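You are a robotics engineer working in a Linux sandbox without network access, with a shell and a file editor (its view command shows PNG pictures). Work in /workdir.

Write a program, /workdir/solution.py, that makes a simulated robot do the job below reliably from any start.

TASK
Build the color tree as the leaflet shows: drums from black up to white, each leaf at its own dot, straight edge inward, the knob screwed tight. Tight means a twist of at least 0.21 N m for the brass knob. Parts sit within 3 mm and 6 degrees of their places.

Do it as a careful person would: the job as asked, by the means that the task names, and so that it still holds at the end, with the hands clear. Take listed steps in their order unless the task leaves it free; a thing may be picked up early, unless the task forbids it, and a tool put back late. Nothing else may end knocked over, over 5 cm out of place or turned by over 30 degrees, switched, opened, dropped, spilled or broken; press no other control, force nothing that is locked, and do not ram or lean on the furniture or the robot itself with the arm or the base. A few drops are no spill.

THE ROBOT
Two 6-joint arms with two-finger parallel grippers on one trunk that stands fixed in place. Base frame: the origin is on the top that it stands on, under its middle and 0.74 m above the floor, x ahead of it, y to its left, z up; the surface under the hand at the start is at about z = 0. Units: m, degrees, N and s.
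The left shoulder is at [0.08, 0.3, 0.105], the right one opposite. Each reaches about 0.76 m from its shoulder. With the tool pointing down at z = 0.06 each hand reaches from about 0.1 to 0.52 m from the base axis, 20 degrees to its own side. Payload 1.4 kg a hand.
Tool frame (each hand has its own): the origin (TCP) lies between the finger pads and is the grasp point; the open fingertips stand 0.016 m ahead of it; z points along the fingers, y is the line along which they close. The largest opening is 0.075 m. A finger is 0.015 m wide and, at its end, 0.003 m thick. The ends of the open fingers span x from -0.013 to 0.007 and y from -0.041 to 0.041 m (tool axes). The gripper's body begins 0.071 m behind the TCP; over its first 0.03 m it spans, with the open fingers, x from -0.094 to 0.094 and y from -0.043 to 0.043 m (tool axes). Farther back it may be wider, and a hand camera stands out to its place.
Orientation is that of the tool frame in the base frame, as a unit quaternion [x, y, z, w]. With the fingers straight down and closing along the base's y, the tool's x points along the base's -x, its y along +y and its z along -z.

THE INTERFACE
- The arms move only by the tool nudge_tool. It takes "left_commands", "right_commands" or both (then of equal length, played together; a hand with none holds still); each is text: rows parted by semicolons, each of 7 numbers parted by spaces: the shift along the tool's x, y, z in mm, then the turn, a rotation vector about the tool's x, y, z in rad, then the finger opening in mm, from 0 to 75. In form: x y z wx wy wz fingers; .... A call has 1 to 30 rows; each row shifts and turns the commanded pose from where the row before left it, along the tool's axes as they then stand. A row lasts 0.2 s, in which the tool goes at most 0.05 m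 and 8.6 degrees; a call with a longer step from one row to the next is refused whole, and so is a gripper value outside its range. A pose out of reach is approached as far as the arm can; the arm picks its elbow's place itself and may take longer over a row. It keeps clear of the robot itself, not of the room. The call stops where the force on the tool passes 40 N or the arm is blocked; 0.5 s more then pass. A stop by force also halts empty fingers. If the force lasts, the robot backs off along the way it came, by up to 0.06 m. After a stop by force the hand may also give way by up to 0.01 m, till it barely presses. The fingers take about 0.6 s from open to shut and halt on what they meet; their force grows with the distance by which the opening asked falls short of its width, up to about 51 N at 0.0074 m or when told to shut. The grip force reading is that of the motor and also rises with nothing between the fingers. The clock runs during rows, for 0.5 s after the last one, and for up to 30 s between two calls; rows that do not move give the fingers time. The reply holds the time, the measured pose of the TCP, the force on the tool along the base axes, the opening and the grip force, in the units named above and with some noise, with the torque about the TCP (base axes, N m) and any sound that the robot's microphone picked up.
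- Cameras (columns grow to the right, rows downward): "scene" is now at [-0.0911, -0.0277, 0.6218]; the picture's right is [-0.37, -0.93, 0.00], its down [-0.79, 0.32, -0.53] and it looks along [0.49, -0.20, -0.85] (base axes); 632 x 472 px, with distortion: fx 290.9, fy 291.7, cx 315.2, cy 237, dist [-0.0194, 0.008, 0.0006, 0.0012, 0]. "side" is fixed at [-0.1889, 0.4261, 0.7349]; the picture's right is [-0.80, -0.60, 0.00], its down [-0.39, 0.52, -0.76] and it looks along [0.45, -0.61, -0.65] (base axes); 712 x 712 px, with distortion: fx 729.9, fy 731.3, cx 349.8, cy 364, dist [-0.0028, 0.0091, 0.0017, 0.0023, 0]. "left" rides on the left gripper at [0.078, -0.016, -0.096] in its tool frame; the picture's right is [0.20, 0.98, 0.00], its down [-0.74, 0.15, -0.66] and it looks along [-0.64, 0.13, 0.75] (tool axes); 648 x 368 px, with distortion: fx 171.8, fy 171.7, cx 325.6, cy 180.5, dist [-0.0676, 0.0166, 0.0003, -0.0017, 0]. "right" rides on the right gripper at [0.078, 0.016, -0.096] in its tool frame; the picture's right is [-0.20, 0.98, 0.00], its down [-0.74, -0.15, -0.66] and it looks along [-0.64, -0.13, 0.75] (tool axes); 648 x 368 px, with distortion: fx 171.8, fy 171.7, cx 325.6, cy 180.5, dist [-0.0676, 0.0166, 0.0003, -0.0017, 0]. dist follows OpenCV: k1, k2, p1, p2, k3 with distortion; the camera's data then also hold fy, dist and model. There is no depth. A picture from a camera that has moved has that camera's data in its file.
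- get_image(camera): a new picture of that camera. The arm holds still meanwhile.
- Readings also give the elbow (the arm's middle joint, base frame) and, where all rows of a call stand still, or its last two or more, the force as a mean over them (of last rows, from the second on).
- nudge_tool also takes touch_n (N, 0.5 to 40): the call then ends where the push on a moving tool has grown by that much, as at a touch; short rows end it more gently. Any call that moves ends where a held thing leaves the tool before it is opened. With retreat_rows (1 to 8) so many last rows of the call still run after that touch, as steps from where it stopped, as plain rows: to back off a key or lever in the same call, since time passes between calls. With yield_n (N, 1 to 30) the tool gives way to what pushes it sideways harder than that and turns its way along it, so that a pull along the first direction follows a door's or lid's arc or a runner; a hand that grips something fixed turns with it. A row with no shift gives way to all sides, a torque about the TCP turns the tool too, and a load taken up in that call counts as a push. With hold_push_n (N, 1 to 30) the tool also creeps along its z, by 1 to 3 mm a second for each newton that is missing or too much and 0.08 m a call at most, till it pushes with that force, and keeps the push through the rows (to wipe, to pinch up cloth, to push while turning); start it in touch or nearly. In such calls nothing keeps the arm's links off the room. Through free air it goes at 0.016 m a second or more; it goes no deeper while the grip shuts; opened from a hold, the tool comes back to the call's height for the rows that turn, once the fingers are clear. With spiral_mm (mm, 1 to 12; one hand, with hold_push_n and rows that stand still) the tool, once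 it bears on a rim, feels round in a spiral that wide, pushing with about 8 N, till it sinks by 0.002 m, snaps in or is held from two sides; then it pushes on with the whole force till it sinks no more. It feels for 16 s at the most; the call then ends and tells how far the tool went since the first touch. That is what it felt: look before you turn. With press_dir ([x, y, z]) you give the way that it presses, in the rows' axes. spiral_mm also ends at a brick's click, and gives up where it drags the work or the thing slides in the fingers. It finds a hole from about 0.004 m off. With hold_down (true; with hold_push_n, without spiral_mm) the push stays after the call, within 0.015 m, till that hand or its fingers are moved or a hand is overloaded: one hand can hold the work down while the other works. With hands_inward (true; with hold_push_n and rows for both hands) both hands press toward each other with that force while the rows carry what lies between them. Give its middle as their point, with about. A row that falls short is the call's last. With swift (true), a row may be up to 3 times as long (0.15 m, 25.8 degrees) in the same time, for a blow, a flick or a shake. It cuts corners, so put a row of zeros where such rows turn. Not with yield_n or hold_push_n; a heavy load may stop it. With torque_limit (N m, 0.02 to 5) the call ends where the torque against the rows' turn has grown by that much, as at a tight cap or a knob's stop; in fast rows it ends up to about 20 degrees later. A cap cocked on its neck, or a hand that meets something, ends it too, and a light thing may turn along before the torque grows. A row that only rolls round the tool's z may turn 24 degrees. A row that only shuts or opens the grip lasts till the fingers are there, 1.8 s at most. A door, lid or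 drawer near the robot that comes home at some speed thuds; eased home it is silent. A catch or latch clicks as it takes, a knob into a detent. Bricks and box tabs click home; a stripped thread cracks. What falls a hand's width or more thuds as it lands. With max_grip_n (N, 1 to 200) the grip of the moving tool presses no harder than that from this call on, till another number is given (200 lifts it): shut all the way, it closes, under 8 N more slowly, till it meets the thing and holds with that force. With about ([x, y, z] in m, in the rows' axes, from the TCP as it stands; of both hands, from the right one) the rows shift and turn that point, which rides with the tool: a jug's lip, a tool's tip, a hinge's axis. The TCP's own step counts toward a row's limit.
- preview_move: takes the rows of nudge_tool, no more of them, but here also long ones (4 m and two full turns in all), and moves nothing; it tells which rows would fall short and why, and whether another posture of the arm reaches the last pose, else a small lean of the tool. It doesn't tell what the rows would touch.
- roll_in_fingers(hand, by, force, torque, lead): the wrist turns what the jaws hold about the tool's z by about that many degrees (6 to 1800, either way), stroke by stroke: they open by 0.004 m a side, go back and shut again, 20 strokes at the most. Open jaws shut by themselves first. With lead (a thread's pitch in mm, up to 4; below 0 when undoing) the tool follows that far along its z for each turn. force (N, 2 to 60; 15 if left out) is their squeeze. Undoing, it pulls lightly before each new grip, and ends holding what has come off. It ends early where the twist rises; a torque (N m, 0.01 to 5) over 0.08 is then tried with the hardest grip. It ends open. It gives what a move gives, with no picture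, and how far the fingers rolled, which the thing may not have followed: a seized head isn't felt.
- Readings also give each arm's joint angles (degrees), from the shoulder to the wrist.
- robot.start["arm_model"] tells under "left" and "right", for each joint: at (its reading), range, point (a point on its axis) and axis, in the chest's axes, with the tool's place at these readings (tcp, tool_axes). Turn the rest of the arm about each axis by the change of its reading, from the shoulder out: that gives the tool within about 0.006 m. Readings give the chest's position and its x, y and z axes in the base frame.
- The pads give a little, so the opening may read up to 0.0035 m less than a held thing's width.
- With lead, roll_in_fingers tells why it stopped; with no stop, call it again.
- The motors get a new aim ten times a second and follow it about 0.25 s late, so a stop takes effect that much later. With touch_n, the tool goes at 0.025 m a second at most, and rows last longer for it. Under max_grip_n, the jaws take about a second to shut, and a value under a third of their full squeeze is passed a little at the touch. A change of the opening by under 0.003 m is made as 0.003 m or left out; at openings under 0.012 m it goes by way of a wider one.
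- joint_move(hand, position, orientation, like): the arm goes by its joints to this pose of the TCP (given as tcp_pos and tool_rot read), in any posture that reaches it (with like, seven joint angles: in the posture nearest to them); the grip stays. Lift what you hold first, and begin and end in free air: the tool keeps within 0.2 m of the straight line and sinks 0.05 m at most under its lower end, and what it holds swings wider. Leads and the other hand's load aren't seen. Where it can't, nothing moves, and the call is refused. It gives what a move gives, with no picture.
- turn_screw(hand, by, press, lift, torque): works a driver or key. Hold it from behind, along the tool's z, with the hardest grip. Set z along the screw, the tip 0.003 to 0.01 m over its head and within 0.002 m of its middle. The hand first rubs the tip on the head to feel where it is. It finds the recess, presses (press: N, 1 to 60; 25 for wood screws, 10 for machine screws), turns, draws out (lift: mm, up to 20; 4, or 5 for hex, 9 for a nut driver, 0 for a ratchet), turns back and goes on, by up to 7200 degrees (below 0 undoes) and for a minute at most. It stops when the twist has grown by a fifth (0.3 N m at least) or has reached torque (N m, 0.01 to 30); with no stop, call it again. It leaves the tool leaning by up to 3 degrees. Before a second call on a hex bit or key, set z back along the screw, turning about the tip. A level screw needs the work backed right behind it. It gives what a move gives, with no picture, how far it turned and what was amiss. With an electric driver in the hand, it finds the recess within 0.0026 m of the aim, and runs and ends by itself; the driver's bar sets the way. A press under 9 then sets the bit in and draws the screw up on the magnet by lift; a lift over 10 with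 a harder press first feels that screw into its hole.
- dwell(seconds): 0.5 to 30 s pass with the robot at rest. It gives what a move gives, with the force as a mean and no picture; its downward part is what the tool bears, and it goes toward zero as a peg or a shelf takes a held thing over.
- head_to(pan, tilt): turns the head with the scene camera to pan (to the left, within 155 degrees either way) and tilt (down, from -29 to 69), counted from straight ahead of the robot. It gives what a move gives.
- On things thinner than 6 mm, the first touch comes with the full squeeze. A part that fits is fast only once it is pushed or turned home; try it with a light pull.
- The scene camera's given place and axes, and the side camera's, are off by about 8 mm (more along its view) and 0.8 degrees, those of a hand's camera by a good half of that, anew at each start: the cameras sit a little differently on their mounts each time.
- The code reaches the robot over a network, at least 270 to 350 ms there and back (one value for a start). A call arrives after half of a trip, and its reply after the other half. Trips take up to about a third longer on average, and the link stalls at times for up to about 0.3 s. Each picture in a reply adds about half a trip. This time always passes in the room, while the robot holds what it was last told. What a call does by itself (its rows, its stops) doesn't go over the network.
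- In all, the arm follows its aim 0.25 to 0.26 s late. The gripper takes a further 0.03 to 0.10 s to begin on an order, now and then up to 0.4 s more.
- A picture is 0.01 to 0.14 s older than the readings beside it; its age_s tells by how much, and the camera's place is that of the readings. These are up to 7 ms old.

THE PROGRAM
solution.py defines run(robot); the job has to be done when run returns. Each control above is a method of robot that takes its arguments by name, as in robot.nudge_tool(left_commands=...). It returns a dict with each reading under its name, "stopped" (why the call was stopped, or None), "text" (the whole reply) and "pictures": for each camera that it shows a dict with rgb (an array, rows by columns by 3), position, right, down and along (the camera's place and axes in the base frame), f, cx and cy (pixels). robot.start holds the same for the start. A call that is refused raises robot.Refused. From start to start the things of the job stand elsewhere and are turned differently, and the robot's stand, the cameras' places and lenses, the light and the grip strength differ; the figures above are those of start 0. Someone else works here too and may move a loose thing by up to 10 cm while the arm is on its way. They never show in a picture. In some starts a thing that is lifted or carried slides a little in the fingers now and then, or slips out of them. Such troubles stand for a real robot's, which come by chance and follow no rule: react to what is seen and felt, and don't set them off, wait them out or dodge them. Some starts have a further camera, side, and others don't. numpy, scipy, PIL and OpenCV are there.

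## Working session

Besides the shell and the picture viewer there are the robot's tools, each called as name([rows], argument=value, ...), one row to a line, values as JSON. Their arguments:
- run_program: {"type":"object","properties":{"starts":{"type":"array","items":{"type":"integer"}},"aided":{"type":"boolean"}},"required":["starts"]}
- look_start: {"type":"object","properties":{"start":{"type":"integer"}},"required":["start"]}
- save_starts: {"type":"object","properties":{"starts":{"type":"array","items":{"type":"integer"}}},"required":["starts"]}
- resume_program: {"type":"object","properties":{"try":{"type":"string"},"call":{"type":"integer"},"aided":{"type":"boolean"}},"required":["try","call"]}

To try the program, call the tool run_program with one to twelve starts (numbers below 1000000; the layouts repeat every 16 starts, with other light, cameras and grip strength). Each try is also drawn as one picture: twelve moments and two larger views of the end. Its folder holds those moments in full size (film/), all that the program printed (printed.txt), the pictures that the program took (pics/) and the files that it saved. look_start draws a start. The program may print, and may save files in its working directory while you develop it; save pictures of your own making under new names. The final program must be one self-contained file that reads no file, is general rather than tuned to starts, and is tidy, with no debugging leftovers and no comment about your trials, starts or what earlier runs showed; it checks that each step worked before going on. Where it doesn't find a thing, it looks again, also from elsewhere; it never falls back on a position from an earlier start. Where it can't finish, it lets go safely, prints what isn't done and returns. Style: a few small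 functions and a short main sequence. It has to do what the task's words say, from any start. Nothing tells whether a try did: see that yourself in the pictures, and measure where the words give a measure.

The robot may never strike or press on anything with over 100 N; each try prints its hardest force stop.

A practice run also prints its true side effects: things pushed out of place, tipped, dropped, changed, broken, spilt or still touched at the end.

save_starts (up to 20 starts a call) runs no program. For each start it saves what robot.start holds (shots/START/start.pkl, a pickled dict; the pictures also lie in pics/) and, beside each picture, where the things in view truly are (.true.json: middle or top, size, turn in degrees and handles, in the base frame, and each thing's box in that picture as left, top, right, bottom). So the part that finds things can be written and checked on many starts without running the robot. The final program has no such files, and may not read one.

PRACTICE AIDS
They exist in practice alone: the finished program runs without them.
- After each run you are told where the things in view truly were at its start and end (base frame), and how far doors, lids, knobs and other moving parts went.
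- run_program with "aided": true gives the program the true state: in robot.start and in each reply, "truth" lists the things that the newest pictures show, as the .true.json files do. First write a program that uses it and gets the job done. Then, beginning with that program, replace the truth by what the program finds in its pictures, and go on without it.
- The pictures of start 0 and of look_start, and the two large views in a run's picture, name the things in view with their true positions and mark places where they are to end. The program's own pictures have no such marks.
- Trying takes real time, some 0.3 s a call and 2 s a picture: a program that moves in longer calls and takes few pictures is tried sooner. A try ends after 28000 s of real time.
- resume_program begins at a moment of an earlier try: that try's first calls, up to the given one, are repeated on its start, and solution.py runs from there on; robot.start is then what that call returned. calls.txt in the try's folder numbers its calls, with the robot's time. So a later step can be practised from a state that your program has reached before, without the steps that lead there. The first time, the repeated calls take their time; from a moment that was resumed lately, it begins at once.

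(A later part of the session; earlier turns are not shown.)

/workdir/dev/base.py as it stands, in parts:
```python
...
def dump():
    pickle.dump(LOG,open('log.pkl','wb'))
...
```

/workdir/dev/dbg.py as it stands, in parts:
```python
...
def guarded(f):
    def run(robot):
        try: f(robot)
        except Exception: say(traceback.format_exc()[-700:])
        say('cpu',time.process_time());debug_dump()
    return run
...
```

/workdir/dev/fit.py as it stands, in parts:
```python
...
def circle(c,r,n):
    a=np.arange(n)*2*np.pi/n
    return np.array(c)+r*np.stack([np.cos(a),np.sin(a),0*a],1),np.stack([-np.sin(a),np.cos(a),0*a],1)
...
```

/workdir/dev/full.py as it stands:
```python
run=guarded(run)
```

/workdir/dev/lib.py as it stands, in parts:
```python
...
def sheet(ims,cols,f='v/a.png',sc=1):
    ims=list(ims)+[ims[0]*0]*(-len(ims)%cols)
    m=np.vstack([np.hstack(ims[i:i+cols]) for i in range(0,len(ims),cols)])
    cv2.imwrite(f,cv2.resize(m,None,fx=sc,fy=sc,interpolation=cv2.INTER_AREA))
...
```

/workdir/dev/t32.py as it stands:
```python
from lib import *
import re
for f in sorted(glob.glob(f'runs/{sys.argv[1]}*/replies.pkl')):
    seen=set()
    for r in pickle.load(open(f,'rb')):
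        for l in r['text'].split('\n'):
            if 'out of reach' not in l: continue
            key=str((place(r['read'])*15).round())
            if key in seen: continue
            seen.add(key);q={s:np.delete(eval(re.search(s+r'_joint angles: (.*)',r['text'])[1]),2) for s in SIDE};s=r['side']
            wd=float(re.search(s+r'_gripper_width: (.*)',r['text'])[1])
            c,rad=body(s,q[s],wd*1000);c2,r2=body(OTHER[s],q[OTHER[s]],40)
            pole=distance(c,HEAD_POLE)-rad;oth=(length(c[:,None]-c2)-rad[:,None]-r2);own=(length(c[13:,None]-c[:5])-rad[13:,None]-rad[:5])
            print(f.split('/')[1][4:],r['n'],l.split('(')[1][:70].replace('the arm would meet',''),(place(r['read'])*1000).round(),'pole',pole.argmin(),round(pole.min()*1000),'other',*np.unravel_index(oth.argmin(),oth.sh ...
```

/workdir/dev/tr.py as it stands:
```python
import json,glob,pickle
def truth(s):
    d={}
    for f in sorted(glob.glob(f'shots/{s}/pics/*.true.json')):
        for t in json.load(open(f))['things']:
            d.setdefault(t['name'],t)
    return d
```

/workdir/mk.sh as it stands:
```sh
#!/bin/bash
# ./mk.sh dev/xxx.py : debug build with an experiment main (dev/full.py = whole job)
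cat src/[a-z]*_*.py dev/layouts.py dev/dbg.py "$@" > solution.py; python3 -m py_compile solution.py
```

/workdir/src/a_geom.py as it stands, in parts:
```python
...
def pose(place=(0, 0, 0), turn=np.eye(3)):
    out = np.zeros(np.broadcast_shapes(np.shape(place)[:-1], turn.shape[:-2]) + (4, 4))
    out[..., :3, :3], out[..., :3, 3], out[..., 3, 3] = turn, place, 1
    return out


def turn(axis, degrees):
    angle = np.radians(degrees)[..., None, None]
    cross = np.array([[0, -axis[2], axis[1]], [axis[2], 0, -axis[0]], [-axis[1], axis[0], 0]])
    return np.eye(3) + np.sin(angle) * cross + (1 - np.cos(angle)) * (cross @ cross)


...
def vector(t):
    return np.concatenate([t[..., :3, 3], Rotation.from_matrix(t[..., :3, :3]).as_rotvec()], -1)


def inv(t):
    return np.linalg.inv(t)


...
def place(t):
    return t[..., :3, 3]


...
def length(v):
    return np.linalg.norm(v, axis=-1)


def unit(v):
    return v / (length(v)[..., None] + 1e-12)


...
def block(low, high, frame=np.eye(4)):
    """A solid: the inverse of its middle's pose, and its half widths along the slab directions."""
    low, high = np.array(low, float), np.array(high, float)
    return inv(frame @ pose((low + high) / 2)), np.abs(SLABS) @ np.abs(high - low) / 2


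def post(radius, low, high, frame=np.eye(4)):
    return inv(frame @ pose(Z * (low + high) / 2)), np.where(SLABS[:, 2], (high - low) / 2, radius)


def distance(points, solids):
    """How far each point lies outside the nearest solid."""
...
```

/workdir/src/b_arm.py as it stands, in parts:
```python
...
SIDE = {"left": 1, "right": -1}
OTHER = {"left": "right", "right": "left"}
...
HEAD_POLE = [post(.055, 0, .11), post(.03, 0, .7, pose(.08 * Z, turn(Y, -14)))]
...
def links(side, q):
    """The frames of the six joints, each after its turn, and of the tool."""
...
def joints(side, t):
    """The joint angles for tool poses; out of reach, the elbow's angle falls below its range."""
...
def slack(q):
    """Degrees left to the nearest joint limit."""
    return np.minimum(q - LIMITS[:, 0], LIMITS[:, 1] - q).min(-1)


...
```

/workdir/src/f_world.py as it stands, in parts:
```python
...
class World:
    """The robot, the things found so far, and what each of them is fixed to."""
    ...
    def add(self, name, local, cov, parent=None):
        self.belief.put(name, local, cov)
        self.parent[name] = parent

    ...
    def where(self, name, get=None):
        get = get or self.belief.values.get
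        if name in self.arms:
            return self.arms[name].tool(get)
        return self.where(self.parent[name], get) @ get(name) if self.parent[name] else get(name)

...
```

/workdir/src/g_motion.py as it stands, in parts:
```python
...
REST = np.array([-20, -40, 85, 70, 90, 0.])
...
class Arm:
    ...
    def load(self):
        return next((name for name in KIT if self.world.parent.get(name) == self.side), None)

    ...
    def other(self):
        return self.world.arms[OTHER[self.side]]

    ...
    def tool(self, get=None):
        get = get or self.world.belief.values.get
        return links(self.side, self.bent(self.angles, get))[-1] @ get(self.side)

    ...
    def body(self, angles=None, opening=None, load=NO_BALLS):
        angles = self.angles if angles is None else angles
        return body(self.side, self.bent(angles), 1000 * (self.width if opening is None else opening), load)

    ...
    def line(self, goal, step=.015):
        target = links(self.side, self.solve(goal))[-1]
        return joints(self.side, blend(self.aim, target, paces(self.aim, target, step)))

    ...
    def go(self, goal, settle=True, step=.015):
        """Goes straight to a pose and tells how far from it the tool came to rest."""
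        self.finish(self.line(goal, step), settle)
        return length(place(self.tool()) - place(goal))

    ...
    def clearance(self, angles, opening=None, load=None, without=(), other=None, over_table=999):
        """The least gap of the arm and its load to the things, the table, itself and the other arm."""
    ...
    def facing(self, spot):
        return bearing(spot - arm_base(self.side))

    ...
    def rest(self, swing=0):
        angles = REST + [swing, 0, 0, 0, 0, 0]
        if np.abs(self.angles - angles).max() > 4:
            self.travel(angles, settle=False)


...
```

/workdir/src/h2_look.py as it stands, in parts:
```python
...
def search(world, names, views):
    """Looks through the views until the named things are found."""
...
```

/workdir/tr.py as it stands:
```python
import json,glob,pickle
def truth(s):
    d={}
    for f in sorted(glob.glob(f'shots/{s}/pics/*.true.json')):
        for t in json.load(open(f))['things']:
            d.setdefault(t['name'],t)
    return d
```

View /workdir/start0/pics/000_side.png

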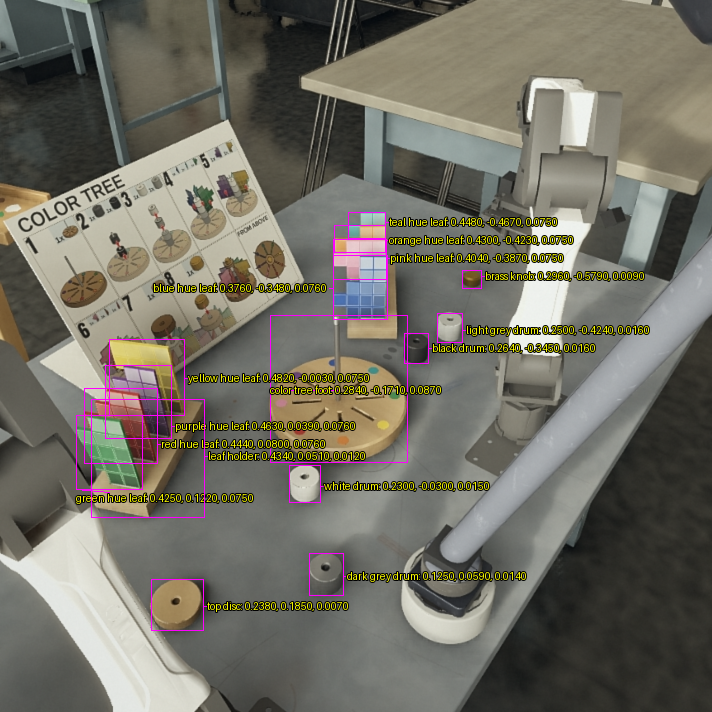

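```bash
cd /workdir; python3 dev/t32.py 019 2>&1 | cut -c1-230 | head -30; cat dev/lib.py | head -30 | cut -c1-200; ls runs | tail -5; grep -h "out of reach" runs/019*/printed.txt | head -3 | cut -c1-400
```

```text
start10 56 row 10:  the robot's body; short by 0.007 m and 0.0  [ 237. -195.  118.] pole 1 186 other 34 1 431 own 8 1 14
start10 569 row 3:  the robot's body; short by 0.007 m and 2.0 d [110. 158.  31.] pole 21 33 other 18 1 35 own 8 4 214
start10 596 row 3:  the robot's body; short by 0.007 m and 2.0 d [109. 162.  36.] pole 21 35 other 18 1 35 own 8 4 214
start3 46 row 2:  the robot's body; short by 0.005 m and 0.0 d [  16. -155.   42.] pole 35 39 other 34 1 42 own 0 4 227
start4 43 row 4:  the other arm; short by 0.004 m and 1.0 degr [ 147. -268.   53.] pole 6 71 other 37 1 8 own 0 4 277
import sys,glob,pickle,json
sys.path.insert(0,'/workdir/dev')
for _f in sorted(glob.glob('/workdir/src/[a-z]*_*.py')): exec(compile(open(_f).read(),_f,'exec'))
for _f in ('layouts','dbg'): exec(compile(open(f'/workdir/dev/{_f}.py').read(),_f+'.py','exec'))
np.set_printoptions(precision=2,suppress=True,linewidth=200)
from tr import truth
def draw(view,fits,size=(175,125),sc=4,txt=''):
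    v=cv2.resize(view.rgb[...,::-1].clip(0,255).astype(np.uint8),None,fx=sc,fy=sc,interpolation=cv2.INTER_CUBIC)
    m=cv2.resize(view.free,None,fx=sc,fy=sc)<.5;v[m]=v[m]*.7+[60,0,0]
    fits=[f for f in fits if hasattr(f,'uv')]
    for f in fits:
        for u,w in zip(f.uv,f.agree): cv2.circle(v,tuple(((u+.5)*sc-.5).round().astype(int).clip(-9999,9999)),1,(0,255,0) if w>.35 else (0,0,255),-1)
    c=np.clip(np.median(fits[0].uv,0),0,view.rgb.shape[1::-1])*sc if fits else np.array(v.shape[1::-1])/2
    v=cv2.getRectSubPix(v,(size[0]*sc,size[1]*sc),tuple(map(float,c.round())))
    cv2.putText(v,txt,(4,14),0,.5,(0,255,255),1)
    return v
def sheet(ims,cols,f='v/a.png',sc=1):
    ims=list(ims)+[ims[0]*0]*(-len(ims)%cols)
    m=np.vstack([np.hstack(ims[i:i+cols]) for i in range(0,len(ims),cols)])
    cv2.imwrite(f,cv2.resize(m,None,fx=sc,fy=sc,interpolation=cv2.INTER_AREA))
def tcp_of(rd,h): return pose(rd[h+'_tcp_pos'],Rotation.from_quat(rd[h+'_tool_rot']).as_matrix())
def adjoint(t):
    out = np.kron(np.eye(2), t[:3, :3])
    out[:3, 3:] = np.cross(t[:3, 3], t[:3, :3].T).T
    return out

class Fake:
    """kinematic stand-in"""
    def __init__(s,n): s.start=pickle.load(open(f'/workdir/shots/{n}/start.pkl','rb'))
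def fake_world(n):
019_start4
019_start5
019_start6
019_start7
019_start8
```

```bash
cd /workdir; cat > dev/x20.py <<'EOF'
def rows_for(a,poses,op=50):
    steps=vector(inv(np.concatenate([[a],poses[:-1]]))@poses)*[1000,1000,1000,1,1,1]
    return ";".join(" ".join(f"{v:.5f}" for v in (*s,op)) for s in steps)
def main(robot):
    world=World(robot)
    for arm in world.arms.values():
        arm.go(tool(place(arm.tool()) + .12 * Z, arm.facing(place(arm.tool())), 35), settle=False, step=.03)
    for arm in world.arms.values(): arm.rest()
    a=world.arms['left']
    for P in ([tool((.11,.158,.15),-70,10),tool((.11,.158,.02),-70,10)],
              [tool((.11,.158,.15),-70,10),tool((.11,.158,.1),-70,10),tool((.11,.158,.05),-70,10),tool((.11,.158,.02),-70,10),tool((.2,.158,.1),-70,10),tool((.05,.05,.1),-70,10),tool((.25,.1,.1),-70,10)],
              [tool((.3,.1,.15),-50,30),tool((.15,-.2,.05),-80,50)]):
        r=robot.preview_move(left_commands=rows_for(a.aim,np.array(P)))
        print(list(r),r['text'])
    t=time.time()
    for i in range(10): robot.preview_move(left_commands=rows_for(a.aim,np.array(P)))
    print(time.time()-t)
run=guarded(main)
EOF
./mk.sh dev/x20.py
```

```text
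(no output)
```

run_program(starts=[0])

```text
start 0: the program ran to its end; ended at 15 s after 17 calls; force stops 0; side effects: none; picture: runs/020_start0/film.png
truly, at the start (base frame, m): color tree foot middle [0.284, -0.171, 0.087], turned 177.0 degrees; black drum middle [0.264, -0.345, 0.016], turned 128.0 degrees; dark grey drum middle [0.125, 0.059, 0.014], turned 165.0 degrees; light grey drum middle [0.25, -0.424, 0.016], turned 37.0 degrees; white drum middle [0.23, -0.03, 0.015], turned 175.0 degrees; green hue leaf middle [0.425, 0.122, 0.075], turned 24.0 degrees; red hue leaf middle [0.444, 0.08, 0.076], turned 24.0 degrees; purple hue leaf middle [0.463, 0.039, 0.076], turned 24.0 degrees; yellow hue leaf middle [0.482, -0.003, 0.075], turned 24.0 degrees; blue hue leaf middle [0.376, -0.348, 0.076], turned 35.0 degrees; pink hue leaf middle [0.404, -0.387, 0.075], turned 34.0 degrees; orange hue leaf middle [0.43, -0.423, 0.075], turned 35.0 degrees; teal hue leaf middle [0.448, -0.467, 0.075], turned 35.0 degrees; top disc middle [0.238, 0.185, 0.007], turned -54.0 degrees; brass knob middle [0.296, -0.579, 0.009], turned 91.0 degrees; leaf holder middle [0.434, 0.051, 0.012], turned -66.0 degrees
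truly, at the end (base frame, m): color tree foot middle [0.284, -0.171, 0.087], turned 177.0 degrees; black drum middle [0.264, -0.345, 0.016], turned 128.0 degrees; dark grey drum middle [0.125, 0.059, 0.014], turned 165.0 degrees; light grey drum middle [0.25, -0.424, 0.016], turned 37.0 degrees; white drum middle [0.23, -0.03, 0.015], turned 175.0 degrees; green hue leaf middle [0.425, 0.122, 0.075], turned 24.0 degrees; red hue leaf middle [0.444, 0.08, 0.076], turned 24.0 degrees; purple hue leaf middle [0.463, 0.039, 0.076], turned 24.0 degrees; yellow hue leaf middle [0.482, -0.003, 0.075], turned 24.0 degrees; blue hue leaf middle [0.376, -0.348, 0.076], turned 35.0 degrees; pink hue leaf middle [0.404, -0.387, 0.075], turned 34.0 degrees; orange hue leaf middle [0.43, -0.423, 0.075], turned 35.0 degrees; teal hue leaf middle [0.448, -0.467, 0.075], turned 35.0 degrees; top disc middle [0.238, 0.185, 0.007], turned -54.0 degrees; brass knob middle [0.296, -0.579, 0.009], turned 91.0 degrees; leaf holder middle [0.399, -0.417, 0.012], turned -55.0 degrees
['stopped', 'text', 'left hand would fall short', 'pictures'] left hand would fall short: row 1, 2 (row 1: joint 4 at its end (1 is at the shoulder); short by 0.193 m and 60.0 degrees; no clear posture reaches the last pose from here; it does with the tool turned by [14.0, -6.0, 2.0] degrees about the base axes)
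['stopped', 'text', 'left hand would fall short', 'pictures'] left hand would fall short: row 1, 3, 4, 5, 6 (row 1: joint 4 at its end (1 is at the shoulder); short by 0.193 m and 60.0 degrees; another posture of the arm reaches the last pose)
['stopped', 'text', 'every row is in reach', 'pictures'] every row is in reach
2.28953218460083
[11s c4] cpu 0.478
```

```bash
cd /workdir; cat > dev/x20.py <<'EOF'
def rows_for(a,poses,op=50):
    steps=vector(inv(np.concatenate([[a],poses[:-1]]))@poses)*[1000,1000,1000,1,1,1]
    return ";".join(" ".join(f"{v:.5f}" for v in (*s,op)) for s in steps)
def main(robot):
    world=World(robot)
    for arm in world.arms.values():
        arm.go(tool(place(arm.tool()) + .12 * Z, arm.facing(place(arm.tool())), 35), settle=False, step=.03)
    for arm in world.arms.values(): arm.rest()
    rng=np.random.default_rng(int(abs(robot.start['left_tcp_pos'][0]+robot.start['right_tcp_pos'][1])*1e5));out=[]
    t0=time.time()
    while len(out)<1100 and time.time()-t0<520:
        side=rng.choice(['left','right']);a=world.arms[side];s=SIDE[side];kind=rng.integers(3)
        c=[np.array([.06,.3*s]),np.array([0,0.]),np.array([.06,-.3*s])][kind]
        n=300;ang=rng.uniform(-180,180,n);r=rng.uniform(0,[.24,.14,.12][kind],n)
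        spots=np.c_[c+np.c_[np.cos(np.radians(ang)),np.sin(np.radians(ang))]*r[:,None],rng.uniform(.012,1,n)**2*.2+.012]
        T=tool(spots,a.facing(spots)+rng.uniform(-100,100,n),rng.uniform(-30,60,n))
        d=rng.normal(size=(n,3));d[:,2]=abs(d[:,2])*.7
        T0=pose(unit(d)*.13)@T
        q1,q0=joints(side,T),joints(side,T0)
        op=rng.choice([10,58,75])
        ok=(slack(q1)>3)&(slack(q0)>3)&(np.abs(q1-q0).max(1)<70)
        if not ok.any(): continue
        q1,q0=q1[ok],q0[ok]
        ok=(a.clearance(q0,op/1000)>.035)&(a.clearance(q1,op/1000)<.01)
        if not ok.any(): continue
        q1,q0=q1[ok][0],q0[ok][0]
        path=np.vstack([np.linspace(joints(side,a.aim),q0,17)[1:],np.linspace(q0,q1,15)[1:]])
        if a.clearance(path[:16],op/1000).min()<.02: continue
        r=robot.preview_move(**{side+'_commands':rows_for(a.aim,links(side,path)[-1],op)})
        out.append(dict(side=side,op=op,path=path,text=r['text'],other=a.other.angles,width=a.width))
    pickle.dump(out,open('guard.pkl','wb'));print(len(out))
run=guarded(main)
EOF
./mk.sh dev/x20.py
```

```text
(no output)
```

run_program(starts=[0,3], aided=true)

```text
start 0: the program ran to its end; ended at 410 s after 1104 calls; force stops 0; side effects: none; picture: runs/021_start0/film.png
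truly, at the start (base frame, m): color tree foot middle [0.284, -0.171, 0.087], turned 177.0 degrees; black drum middle [0.264, -0.345, 0.016], turned 128.0 degrees; dark grey drum middle [0.125, 0.059, 0.014], turned 165.0 degrees; light grey drum middle [0.25, -0.424, 0.016], turned 37.0 degrees; white drum middle [0.23, -0.03, 0.015], turned 175.0 degrees; green hue leaf middle [0.425, 0.122, 0.075], turned 24.0 degrees; red hue leaf middle [0.444, 0.08, 0.076], turned 24.0 degrees; purple hue leaf middle [0.463, 0.039, 0.076], turned 24.0 degrees; yellow hue leaf middle [0.482, -0.003, 0.075], turned 24.0 degrees; blue hue leaf middle [0.376, -0.348, 0.076], turned 35.0 degrees; pink hue leaf middle [0.404, -0.387, 0.075], turned 34.0 degrees; orange hue leaf middle [0.43, -0.423, 0.075], turned 35.0 degrees; teal hue leaf middle [0.448, -0.467, 0.075], turned 35.0 degrees; top disc middle [0.238, 0.185, 0.007], turned -54.0 degrees; brass knob middle [0.296, -0.579, 0.009], turned 91.0 degrees; leaf holder middle [0.434, 0.051, 0.012], turned -66.0 degrees
truly, at the end (base frame, m): color tree foot middle [0.284, -0.171, 0.087], turned 177.0 degrees; black drum middle [0.264, -0.345, 0.016], turned 128.0 degrees; dark grey drum middle [0.125, 0.059, 0.014], turned 165.0 degrees; light grey drum middle [0.25, -0.424, 0.016], turned 37.0 degrees; white drum middle [0.23, -0.03, 0.015], turned 175.0 degrees; green hue leaf middle [0.425, 0.122, 0.075], turned 24.0 degrees; red hue leaf middle [0.444, 0.08, 0.076], turned 24.0 degrees; purple hue leaf middle [0.463, 0.039, 0.076], turned 24.0 degrees; yellow hue leaf middle [0.482, -0.003, 0.075], turned 24.0 degrees; blue hue leaf middle [0.376, -0.348, 0.076], turned 35.0 degrees; pink hue leaf middle [0.404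, -0.387, 0.075], turned 34.0 degrees; orange hue leaf middle [0.43, -0.423, 0.075], turned 35.0 degrees; teal hue leaf middle [0.448, -0.467, 0.075], turned 35.0 degrees; top disc middle [0.238, 0.185, 0.007], turned -54.0 degrees; brass knob middle [0.296, -0.579, 0.009], turned 91.0 degrees; leaf holder middle [0.399, -0.417, 0.012], turned -55.0 degrees
1100
[11s c4] cpu 34.006

start 3: the program ran to its end; ended at 412 s after 1104 calls; force stops 0; side effects: none; picture: runs/021_start3/film.png
truly, at the start (base frame, m): color tree foot middle [0.281, -0.037, 0.087], turned -70.0 degrees; black drum middle [0.018, -0.141, 0.016], turned 93.0 degrees; dark grey drum middle [0.017, 0.156, 0.014], turned 24.0 degrees; light grey drum middle [0.096, -0.165, 0.016], turned -121.0 degrees; white drum middle [0.101, 0.003, 0.015], turned 148.0 degrees; green hue leaf middle [0.335, 0.286, 0.075], turned 7.0 degrees; red hue leaf middle [0.34, 0.24, 0.076], turned 7.0 degrees; purple hue leaf middle [0.345, 0.2, 0.076], turned 7.0 degrees; yellow hue leaf middle [0.351, 0.155, 0.075], turned 7.0 degrees; blue hue leaf middle [0.346, -0.257, 0.076], turned 30.0 degrees; pink hue leaf middle [0.369, -0.297, 0.075], turned 30.0 degrees; orange hue leaf middle [0.391, -0.337, 0.075], turned 30.0 degrees; teal hue leaf middle [0.405, -0.382, 0.075], turned 30.0 degrees; top disc middle [0.215, 0.293, 0.007], turned -141.0 degrees; brass knob middle [0.152, -0.342, 0.009], turned -82.0 degrees; leaf holder middle [0.321, 0.22, 0.012], turned -83.0 degrees
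truly, at the end (base frame, m): color tree foot middle [0.281, -0.037, 0.087], turned -70.0 degrees; black drum middle [0.018, -0.141, 0.016], turned 93.0 degrees; dark grey drum middle [0.017, 0.156, 0.014], turned 24.0 degrees; light grey drum middle [0.096, -0.165, 0.016], turned -121.0 degrees; white drum middle [0.101, 0.003, 0.015], turned 148.0 degrees; green hue leaf middle [0.335, 0.286, 0.075], turned 7.0 degrees; red hue leaf middle [0.34, 0.24, 0.076], turned 7.0 degrees; purple hue leaf middle [0.345, 0.2, 0.076], turned 7.0 degrees; yellow hue leaf middle [0.351, 0.155, 0.075], turned 7.0 degrees; blue hue leaf middle [0.346, -0.257, 0.076], turned 30.0 degrees; pink hue leaf middle [0.369, -0.297, 0.075], turned 30.0 degrees; orange hue leaf middle [0.391, -0.337, 0.075], turned 30.0 degrees; teal hue leaf middle [0.405, -0.382, 0.075], turned 30.0 degrees; top disc middle [0.215, 0.293, 0.007], turned -141.0 degrees; brass knob middle [0.152, -0.342, 0.009], turned -82.0 degrees; leaf holder middle [0.321, 0.22, 0.012], turned -83.0 degrees
1100
[10s c4] cpu 35.283
```

```bash
cd /workdir; cat > dev/t33.py <<'EOF'
from lib import *
import re,collections
D=sum((pickle.load(open(f,'rb')) for f in glob.glob('runs/021*/guard.pkl')),[])
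print(collections.Counter(re.sub(r'[\d.\-]+','#',d['text'].split('(')[1].split(';')[0]) if '(' in d['text'] else d['text'] for d in D))
B=[];F=[]
for d in D:
    m=re.search(r'\(row (\d+): (.*?); short by ([\d.]+) m and ([\d.]+)',d['text'])
    side=d['side']
    if not m:
        F.append((side,d['path'][-1],d['op']));continue
    i=int(m[1])-1
    if 'meet' not in m[2] or i==0: continue
    a,b=links(side,d['path'][i-1:i+1])[-1]
    L=length(place(a)-place(b));sh=np.clip(1-float(m[3])/L,0,1)
    q=d['path'][i-1]+sh*(d['path'][i]-d['path'][i-1])
    B.append((side,q,d['op'],m[2],d['other']))
pickle.dump((B,F),open('v/guard.pkl','wb'))
print(len(B),len(F))
rows=collections.defaultdict(list)
for s,q,op,why,oq in B:
    c,rad=body(s,q,op);c2,r2=body(OTHER[s],oq,75)
    pole=distance(c,HEAD_POLE)-rad;oth=(length(c[:,None]-c2)-rad[:,None]-r2);own=(length(c[8:,None]-c[:6])-rad[8:,None]-rad[:6]);own[:3]=1
    g=[pole[2:].min(),oth.min(),own.min()];k=int(np.argmin(g))
    key=(why[-12:],['pole','other','own'][k],[lambda:(pole[2:].argmin()+2,),lambda:np.unravel_index(oth.argmin(),oth.shape),lambda:np.add(np.unravel_index(own.argmin(),own.shape),[8,0])][k]())
    rows[key[0],key[1],tuple(int(x) for x in key[2])].append(g[k]*1000)
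for k in sorted(rows):
    if len(rows[k])>7: print(k,len(rows[k]),np.percentile(rows[k],[5,50,95,100]).round())
EOF
python3 dev/t33.py 2>&1 | cut -c1-400 | head -80
```

```text
Counter({"row #: the arm would meet the robot's body": 1066, 'row #: the arm would meet the other arm': 571, 'every row is in reach': 563})
1637 563
('he other arm', 'other', (15, 1)) 10 [19. 25. 27. 27.]
('he other arm', 'other', (16, 1)) 8 [15. 25. 28. 28.]
('he other arm', 'other', (18, 4)) 13 [-3.  5. 22. 26.]
('he other arm', 'other', (22, 1)) 15 [-2.  8. 20. 25.]
('he other arm', 'other', (23, 1)) 24 [-4.  6. 29. 32.]
('he other arm', 'other', (24, 1)) 57 [-10.   3.  30.  37.]
('he other arm', 'other', (25, 1)) 53 [-5.  6. 25. 36.]
('he other arm', 'other', (25, 3)) 9 [ 1.  5. 21. 22.]
('he other arm', 'other', (28, 1)) 31 [-1.  9. 26. 30.]
('he other arm', 'other', (29, 1)) 23 [-2.  6. 18. 19.]
('he other arm', 'other', (32, 1)) 25 [ 2. 14. 30. 32.]
('he other arm', 'other', (33, 1)) 22 [ 3.  8. 23. 26.]
('he other arm', 'other', (34, 1)) 40 [-4.  7. 29. 32.]
('he other arm', 'other', (35, 1)) 36 [-3. 11. 31. 39.]
('he other arm', 'other', (36, 1)) 27 [ 0. 11. 30. 32.]
('he other arm', 'other', (37, 1)) 19 [ 5. 13. 27. 29.]
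("robot's body", 'other', (24, 0)) 22 [10. 29. 51. 55.]
("robot's body", 'other', (25, 0)) 27 [ 7. 36. 51. 56.]
("robot's body", 'other', (32, 1)) 10 [12. 23. 43. 45.]
("robot's body", 'other', (33, 1)) 27 [ 3. 23. 37. 37.]
("robot's body", 'other', (35, 1)) 8 [-3. 11. 35. 35.]
("robot's body", 'other', (36, 1)) 31 [ 6. 27. 47. 49.]
("robot's body", 'other', (37, 1)) 33 [ 8. 29. 47. 52.]
("robot's body", 'own', (15, 1)) 19 [14. 28. 56. 72.]
("robot's body", 'own', (16, 1)) 19 [14. 26. 36. 53.]
("robot's body", 'own', (20, 1)) 29 [-15.  -0.  22.  50.]
("robot's body", 'own', (21, 1)) 162 [-10.   4.  24.  46.]
("robot's body", 'own', (21, 2)) 59 [-7. -1. 44. 58.]
("robot's body", 'own', (30, 1)) 9 [ 3.  7. 28. 30.]
("robot's body", 'own', (34, 1)) 59 [-0. 15. 32. 50.]
("robot's body", 'own', (35, 1)) 53 [-2. 11. 40. 52.]
("robot's body", 'pole', (15,)) 19 [-18.  -4.  15.  56.]
("robot's body", 'pole', (16,)) 14 [-22.  -2.   9.  12.]
("robot's body", 'pole', (17,)) 36 [-14.   1.  10.  19.]
("robot's body", 'pole', (18,)) 42 [-12.   1.  31.  53.]
("robot's body", 'pole', (21,)) 60 [-24. -15.  29.  53.]
("robot's body", 'pole', (22,)) 19 [-22.  -7.   4.  12.]
("robot's body", 'pole', (23,)) 10 [-22. -15.  -5.  -4.]
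("robot's body", 'pole', (24,)) 18 [-25. -11.   4.   7.]
("robot's body", 'pole', (25,)) 14 [-21.  -4.   3.   5.]
("robot's body", 'pole', (28,)) 10 [-32.  -8.   5.   8.]
("robot's body", 'pole', (30,)) 8 [-22. -10.  -0.   1.]
("robot's body", 'pole', (31,)) 9 [-22.  -1.   0.   1.]
("robot's body", 'pole', (32,)) 9 [-20.  -7.   2.   4.]
("robot's body", 'pole', (33,)) 9 [-17.  -8.   3.   4.]
("robot's body", 'pole', (34,)) 38 [-24. -10.  19.  45.]
("robot's body", 'pole', (35,)) 31 [-23. -14.   4.  16.]
("robot's body", 'pole', (36,)) 35 [-19.  -7.  11.  16.]
("robot's body", 'pole', (37,)) 24 [-20. -12.  12.  17.]
```

```bash
cd /workdir; cat > dev/t34.py <<'EOF'
from lib import *
import re
D=sum((pickle.load(open(f,'rb')) for f in glob.glob('runs/021*/guard.pkl')),[])
B,F=pickle.load(open('v/guard.pkl','rb'))
free=[(s,q,op) for s,q,op,_,_ in B]+F
for d in D:
    m=re.search(r'\(row (\d+):',d['text']);n=int(m[1])-1 if m else 30
    free+=[(d['side'],q,d['op']) for q in d['path'][16:n:2]]
ims=[]
balls=[(s,*body(s,q,op)) for s,q,op in free]
S=1400
for z in (.015,.04,.07,.10,.13,.17):
    im=np.zeros((int(.42*S),int(.56*S),3),np.uint8)
    px=lambda x,y:(int((y+.08)*S),int((.25-x)*S))
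    for s,c,r in balls:
        for p,rr in zip(c[15:],r[15:]):
            if abs(p[2]-z)<rr:
                own=np.sign(p[1])==SIDE[s]
                t=im.copy() if 0 else im
                cv2.circle(t,px(p[0],abs(p[1])),int(S*np.sqrt(rr**2-(p[2]-z)**2)),(200,200,200),-1)
    cv2.circle(im,px(.06,.3),int(.056*S),(0,0,255),1);cv2.circle(im,px(0,0),int(.055*S),(0,0,255),1)
    for x in np.arange(-.15,.26,.05): cv2.line(im,px(x,-.08),px(x,.48),(0,120,0),1);cv2.putText(im,f'{x:.2f}',px(x,-.08),0,.4,(0,255,255))
    for y in np.arange(0,.46,.05): cv2.line(im,px(-.2,y),px(.25,y),(0,120,0),1);cv2.putText(im,f'{y:.2f}',px(.24,y),0,.4,(0,255,255))
    cv2.putText(im,f'z={z}',(20,560),0,.8,(0,0,255),2)
    ims.append(im)
sheet(ims,2,sc=.85)
EOF
python3 dev/t34.py 2>&1 | cut -c1-400 | head -20
```

```text
(no output)
```

View /workdir/v/a.png

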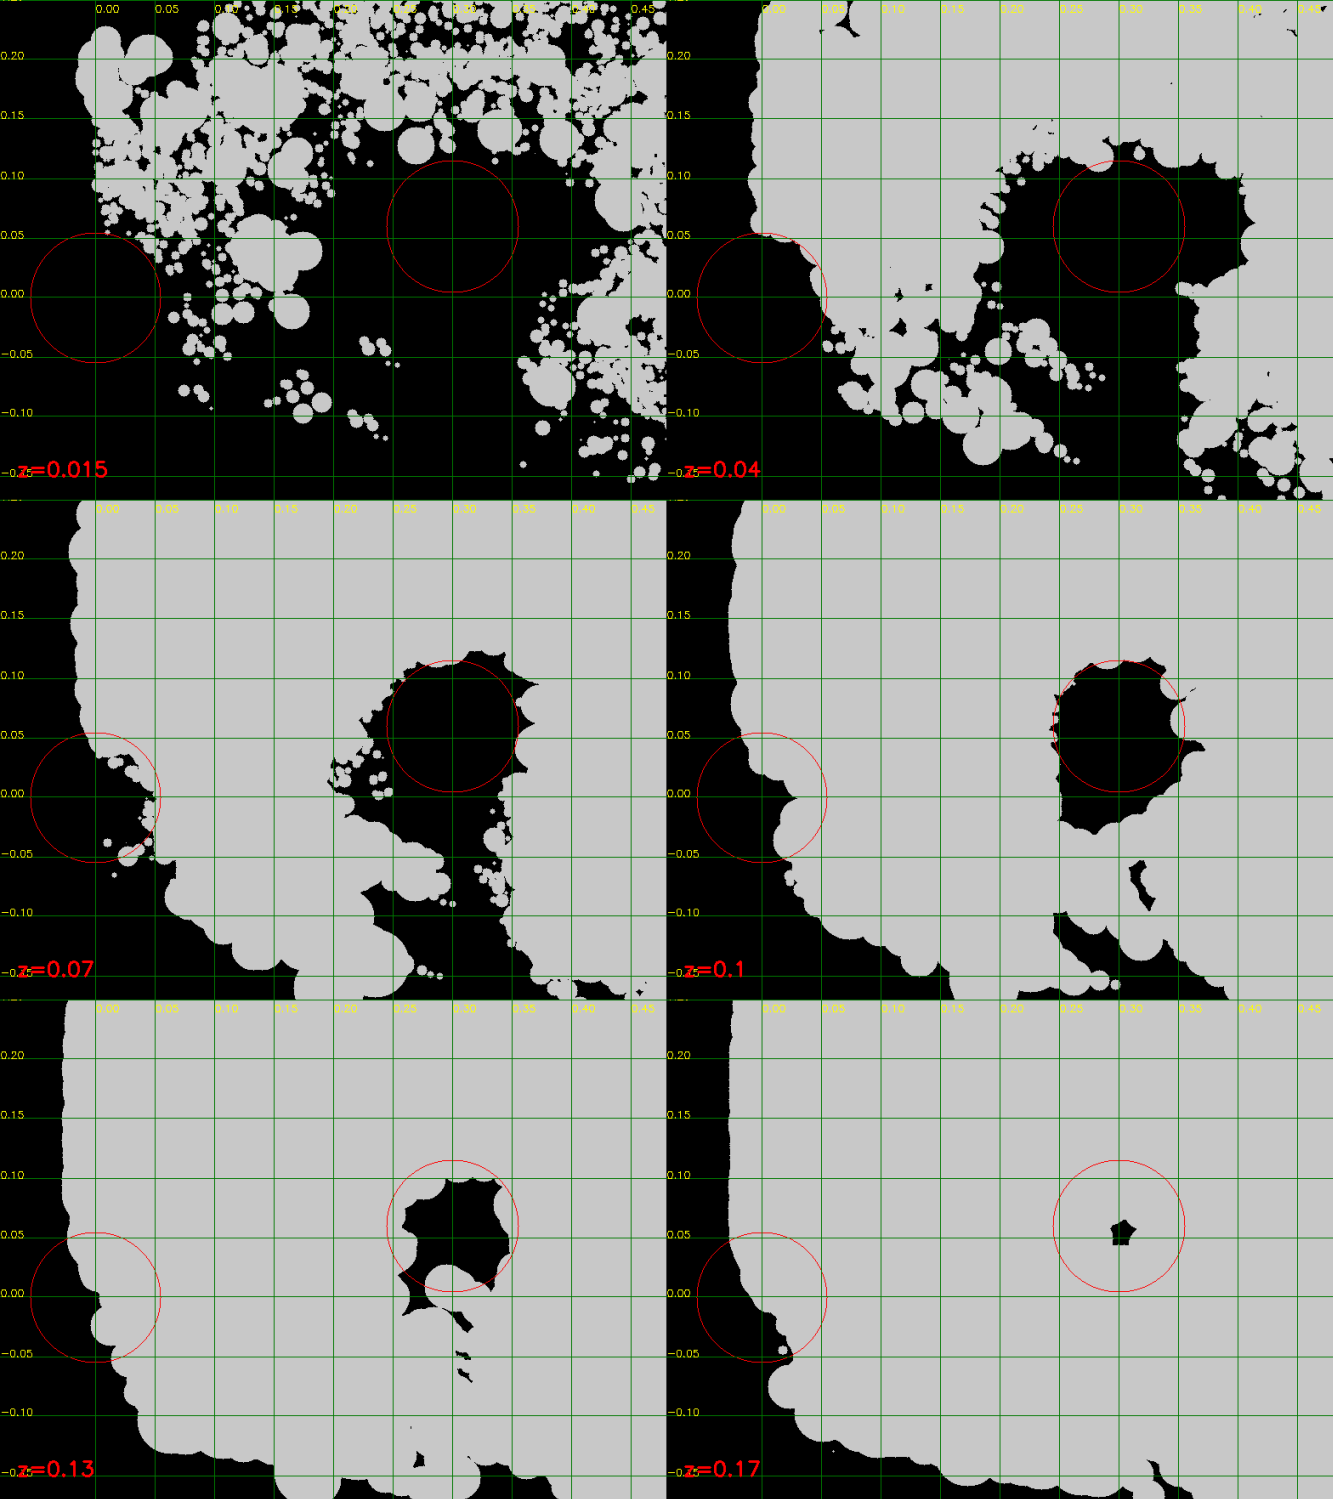

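```bash
cd /workdir; cat > dev/t35.py <<'EOF'
from lib import *
from scipy.optimize import least_squares
import collections
B,F=pickle.load(open('v/guard.pkl','rb'))
def prep(L):
    C=[];O=[];S=[]
    for s,q,op,*r in L:
        c,rad=body(s,q,op);C.append(c*[1,SIDE[s],1]);O.append(body(OTHER[s],r[1] if r else REST,75)[0]*[1,SIDE[s],1])
    return np.array(C),np.array(O),rad
C,O,rad=prep(B);CF,OF,_=prep(F)
names='px0 px1 py pz br bh pr ph r2 cam hand fing tip up'.split()
p0=np.array([0,120,110,40,56,150,55,70,25,0,0,0,0,0.])
def gaps(p,C,O):
    p=dict(zip(names,p/1000));r=rad.copy();r[21]+=p['cam'];r[15:21]+=p['hand'];r[30:]+=p['fing'];r[22:30]+=p['tip']
    out={}
    for k,sg in (('own',1),('oth',-1)):
        out[k+'plate']=distance(C[:,8:],[block((p['px0'],sg*.3-p['py'],-.1),(p['px1'],sg*.3+p['py'],p['pz']))])-r[8:]
        out[k+'base']=distance(C[:,8:],[post(p['br'],-.1,p['bh'],pose((.06,.3*sg,0)))])-r[8:]
    out['pole']=distance(C[:,8:],[post(p['pr'],-.1,p['ph']),post(p['r2'],0,.7,pose(.08*Z,turn(Y,-14)))])-r[8:]
    g=(length(C[:,8:,None]-C[:,None,2:5])-r[8:,None]-r[2:5]-p['up']).min(2);g[:,:5]=1;out['ownarm']=g
    out['otharm']=(length(C[:,8:,None]-O[:,None,2:])-r[8:,None]-r[2:]-p['up']).min(2)
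    return out
def g(p,C,O): return np.min([v.min(1) for v in gaps(p,C,O).values()],0)*1000
f=lambda p:np.r_[(lambda x:np.where(x>0,2*x,x))(g(p,C,O)),np.minimum(g(p,CF,OF),0),(p-p0)*.3]
r=least_squares(f,p0,loss='soft_l1',f_scale=8,diff_step=None,x_scale=10,max_nfev=40)
print(dict(zip(names,r.x.round().tolist())))
G=gaps(r.x,C,O);e=g(r.x,C,O);print(np.percentile(e,[1,5,25,50,75,95,99,100]).round())
rows=collections.defaultdict(list)
for i in range(len(C)):
    k=min(G,key=lambda k:G[k][i].min());b=G[k][i].argmin()+8
    rows[k,'arm' if b<15 else 'hand' if b<21 else 'cam' if b==21 else 'tip' if b<30 else 'fing'].append(e[i])
for k in sorted(rows): print(k,len(rows[k]),np.percentile(rows[k],[5,50,95,100]).round())
EOF
time python3 dev/t35.py 2>&1 | cut -c1-400 | head -60
```

```text
{'px0': 4.0, 'px1': 131.0, 'py': 131.0, 'pz': 80.0, 'br': 81.0, 'bh': 166.0, 'pr': 77.0, 'ph': 88.0, 'r2': 42.0, 'cam': -23.0, 'hand': -6.0, 'fing': -20.0, 'tip': -21.0, 'up': 25.0}
[-29. -18.  -8.  -3.   2.  12.  20.  26.]
('otharm', 'arm') 8 [-12.  -9.  19.  23.]
('otharm', 'fing') 24 [-15.  -4.   6.   7.]
('otharm', 'hand') 75 [-17.  -3.  10.  14.]
('otharm', 'tip') 40 [-5.  1. 15. 21.]
('othbase', 'fing') 155 [-13.  -4.  15.  21.]
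('othbase', 'hand') 194 [-16.  -3.  12.  24.]
('othbase', 'tip') 146 [-16.  -4.  12.  20.]
('othplate', 'cam') 1 [-12. -12. -12. -12.]
('othplate', 'fing') 19 [-8. -3. 23. 25.]
('othplate', 'hand') 1 [-7. -7. -7. -7.]
('othplate', 'tip') 114 [-9. -1.  3. 21.]
('ownarm', 'cam') 44 [-8. -4.  6. 11.]
('ownarm', 'hand') 14 [-20.  -9.   4.   6.]
('ownbase', 'arm') 3 [-44.  -8.  -5.  -5.]
('ownbase', 'cam') 87 [-19.  -3.  13.  18.]
('ownbase', 'fing') 38 [-11.  -3.   7.  13.]
('ownbase', 'hand') 171 [-29.  -4.  10.  14.]
('ownbase', 'tip') 1 [1. 1. 1. 1.]
('ownplate', 'cam') 9 [-17.  -9.   6.   9.]
('ownplate', 'fing') 29 [-11.  -2.  20.  26.]
('ownplate', 'hand') 7 [-19.  -0.  12.  12.]
('ownplate', 'tip') 40 [-14.  -2.  11.  23.]
('pole', 'arm') 25 [-44.  -4.  18.  21.]
('pole', 'cam') 40 [-14.  -4.  10.  16.]
('pole', 'fing') 100 [-14.  -5.  14.  20.]
('pole', 'hand') 200 [-19.  -2.  11.  19.]
('pole', 'tip') 52 [-14.  -4.   7.  16.]
real	0m58.183s
user	0m52.890s
sys	0m5.998s
```

```bash
cd /workdir
n=$(grep -n "missed its slot" runs/019_start8/log.txt | head -1 | cut -d: -f1); sed -n "$((n-75)),$((n))p" runs/019_start8/log.txt | grep -v "^\[.*\]      " | cut -c1-200 | head -70
```

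```text
[412s c159] lift 10 [-1.3 -1.   2.8]
[415s c160] lift 12.161 [-0.1  0.7  6.1]
[418s c161] lift 13.328 [0.1 0.5 7.6]
[422s c162] swung [0.4 0.1 8.1]
[431s c166]   fit #99 58 r foot 0.58/110  inn [-1.1 -0.2 -0.1 -0.1  0.1  1.1]  vs truth [ 1.2  3.2 -0.6] [-0.1  0.1  0.8] tilt 0
[431s c166]   fit #100 58 r white 0.49/59  inn [ 0.7 -0.1 -0.3  0.7  0.1  0. ]  vs truth [ 2.1  3.9 -1.5]  tilt 0
[431s c166]   fit #101 58 r teal 0.56/42  inn [-0.6 -0.3 -0.2  0.2 -0.  -0.1]  vs truth [ 1.4  3.1 -0.8] [0.2 0.3 0.5] tilt 1
[431s c166] expect foot 0.551
[431s c166] turned -16.000 13.328 [-4.  -5.4 -0. ] -9.241 [0.257, -0.104, 0.087, -10.0, 0]
[431s c166] next blue left 0
[440s c169]   fit #102 59 r first holder 0.33/55  inn [ 0.1  0.3 -0.4  0.1  0.1  0.1] 
[440s c169]   fit #103 59 r blue 0.41/76  inn [-0.6 -1.4 -0.6 -0.7 -0.  -0.1]  vs truth [-0.5  2.8 -0.6] [-0.7 -0.   0.3] tilt 0
[443s c171]   fit #104 60 r first holder 0.32/53  inn [ 0.4 -0.2  0.   0.   0.1 -0. ] 
[443s c171]   fit #105 60 r blue 0.36/76  inn [ 0.1  0.2 -0.5 -0.1 -0.2  0.1]  vs truth [ 0.4  3.7 -0.6] [-0.7 -0.2  0.4] tilt 0
[447s c173]   fit #106 61 r blue 0.38/76  inn [-0.8  0.6 -1.7  0.1  0.5 -0.2]  vs truth [-0.3  4.3 -1.9] [-0.6  0.4  0.2] tilt 0
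[447s c173] grip blue 35 [ 0.1 -0.4 -1.1  0.  -0.4 -0.1]
[455s c177] meeting 166 1.000 0.013
[462s c179]   fit #107 62 r blue 0.38/66  inn [-0.1  0.2 -1.4  0.1  2.5 -0.2]  vs truth [ 1.  10.7  0.8] [ 0.4 -4.2  0.6] tilt 4
[469s c181]   fit #108 63 l blue 0.50/69  inn [ 1.4 -0.3 -3.2 -0.5  1.7 -0. ]  vs truth [ 1.1 12.2 -1.9] [-0.2 -3.   0.7] tilt 4
[473s c183]   fit #109 64 l blue 0.40/77  inn [ 0.1 -1.3 -1.3 -0.2  0.5 -0.4]  vs truth [ 2.2 11.7 -1. ] [ 0.1 -2.7  0.4] tilt 4
[477s c185]   fit #110 65 l blue 0.41/78  inn [ 0.7 -1.2 -0.9 -0.3  0.2 -0.1]  vs truth [ 2.3 12.6 -1.3] [-0.1 -2.7  0.6] tilt 4
[480s c187]   fit #111 66 l blue 0.44/73  inn [ 0.   0.2 -0.4 -0.3  0.3  0.1]  vs truth [ 1.4 12.5 -1.3] [-0.2 -2.6  0.8] tilt 4
[480s c187] taken blue [-1.5 -0.2 -0.2 -0.  -0.   0. ]
[486s c191]   fit #112 67 r blue 0.40/67  inn [ 1.  -1.1  0.4 -0.   0.1  0.1]  vs truth [ 2.9 13.6 -0.4] [-0.  -2.7  0.9] tilt 4
[498s c194]   fit #113 68 l blue 0.40/47  inn [ 1.   0.3 -0.5 -0.   0.4 -0.1]  vs truth [3.8 2.3 8.9] [-0.6  6.8  0.6] tilt 6
[498s c195]   fit #114 69 l foot 0.50/95  inn [ 0.2  0.1  1.1 -0.2  0.3  0.1]  vs truth [1.9 3.3 0.6] [-0.2  0.3  0.9] tilt 0
[498s c195]   fit #115 69 l white 0.44/12 BAD inn [ 0.2 -0.  -0.4 -0.1  0.  -0. ]  vs truth [ 2.4  4.1 -1.6]  tilt 0
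[498s c195]   fit #116 69 l teal 0.38/38  inn [-0.2  0.1 -0.2 -0.3 -0.3  0.1]  vs truth [ 1.4  3.5 -0.9] [-0.1 -0.   0.7] tilt 1
[498s c195] expect foot 0.465
[498s c195]   fit #117 69 l blue 0.39/47  inn [ 0.3  0.2  0.2  0.   0.1 -0. ]  vs truth [3.6 2.3 8. ] [-0.7  6.9  0.5] tilt 6
[503s c197]   fit #118 70 l foot 0.46/89  inn [ 0.6  0.4  0.  -0.1  0.2  0.1]  vs truth [ 2.6  3.6 -0.4] [-0.1  0.2  1. ] tilt 0
[503s c197]   fit 70 l white 0.00/0
[503s c197]   fit #119 70 l teal 0.39/36  inn [-0.8  0.  -0.5  0.   0.   0. ]  vs truth [ 1.6  2.9 -1.1] [0.  0.1 0.8] tilt 1
[503s c197] expect foot 0.443
[503s c197]   fit #120 70 l blue 0.33/47  inn [ 0.2  0.2  0.2 -0.   0.   0. ]  vs truth [3.8 2.6 7.1] [-0.1  6.8  0.9] tilt 6
[507s c199]   fit #121 71 l foot 0.44/88  inn [-0.  -0.1  0.2 -0.1  0.1  0.1]  vs truth [ 2.2  3.3 -0.3] [-0.1  0.2  1. ] tilt 0
[507s c199]   fit 71 l white 0.00/0
[507s c199]   fit #122 71 l teal 0.31/35  inn [-0.   0.  -0.   0.   0.4  0. ]  vs truth [ 1.7  3.3 -0.7] [-0.   0.5  0.8] tilt 1
[507s c199] expect foot 0.406
[507s c199]   fit #123 71 l blue 0.31/47  inn [ 0.1  0.2  0.1 -0.1  0.  -0. ]  vs truth [2.8 2.5 7.8] [-0.3  7.1  0.1] tilt 6
[510s c200] over blue [-1.5  1.3 19.9 -0.   6.9 -0.1]
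[514s c201] corner blue [-1.7  0.2 11.3  0.2  6.9 -0.3]
[518s c202] upright blue [ 1.4  0.5 15.2  0.1  0.2 -0.3]
[522s c203] down blue [-0.4  0.7 13.5 -0.1  1.2 -0.3]
[526s c205] TROUBLE the blue leaf missed its slot
```

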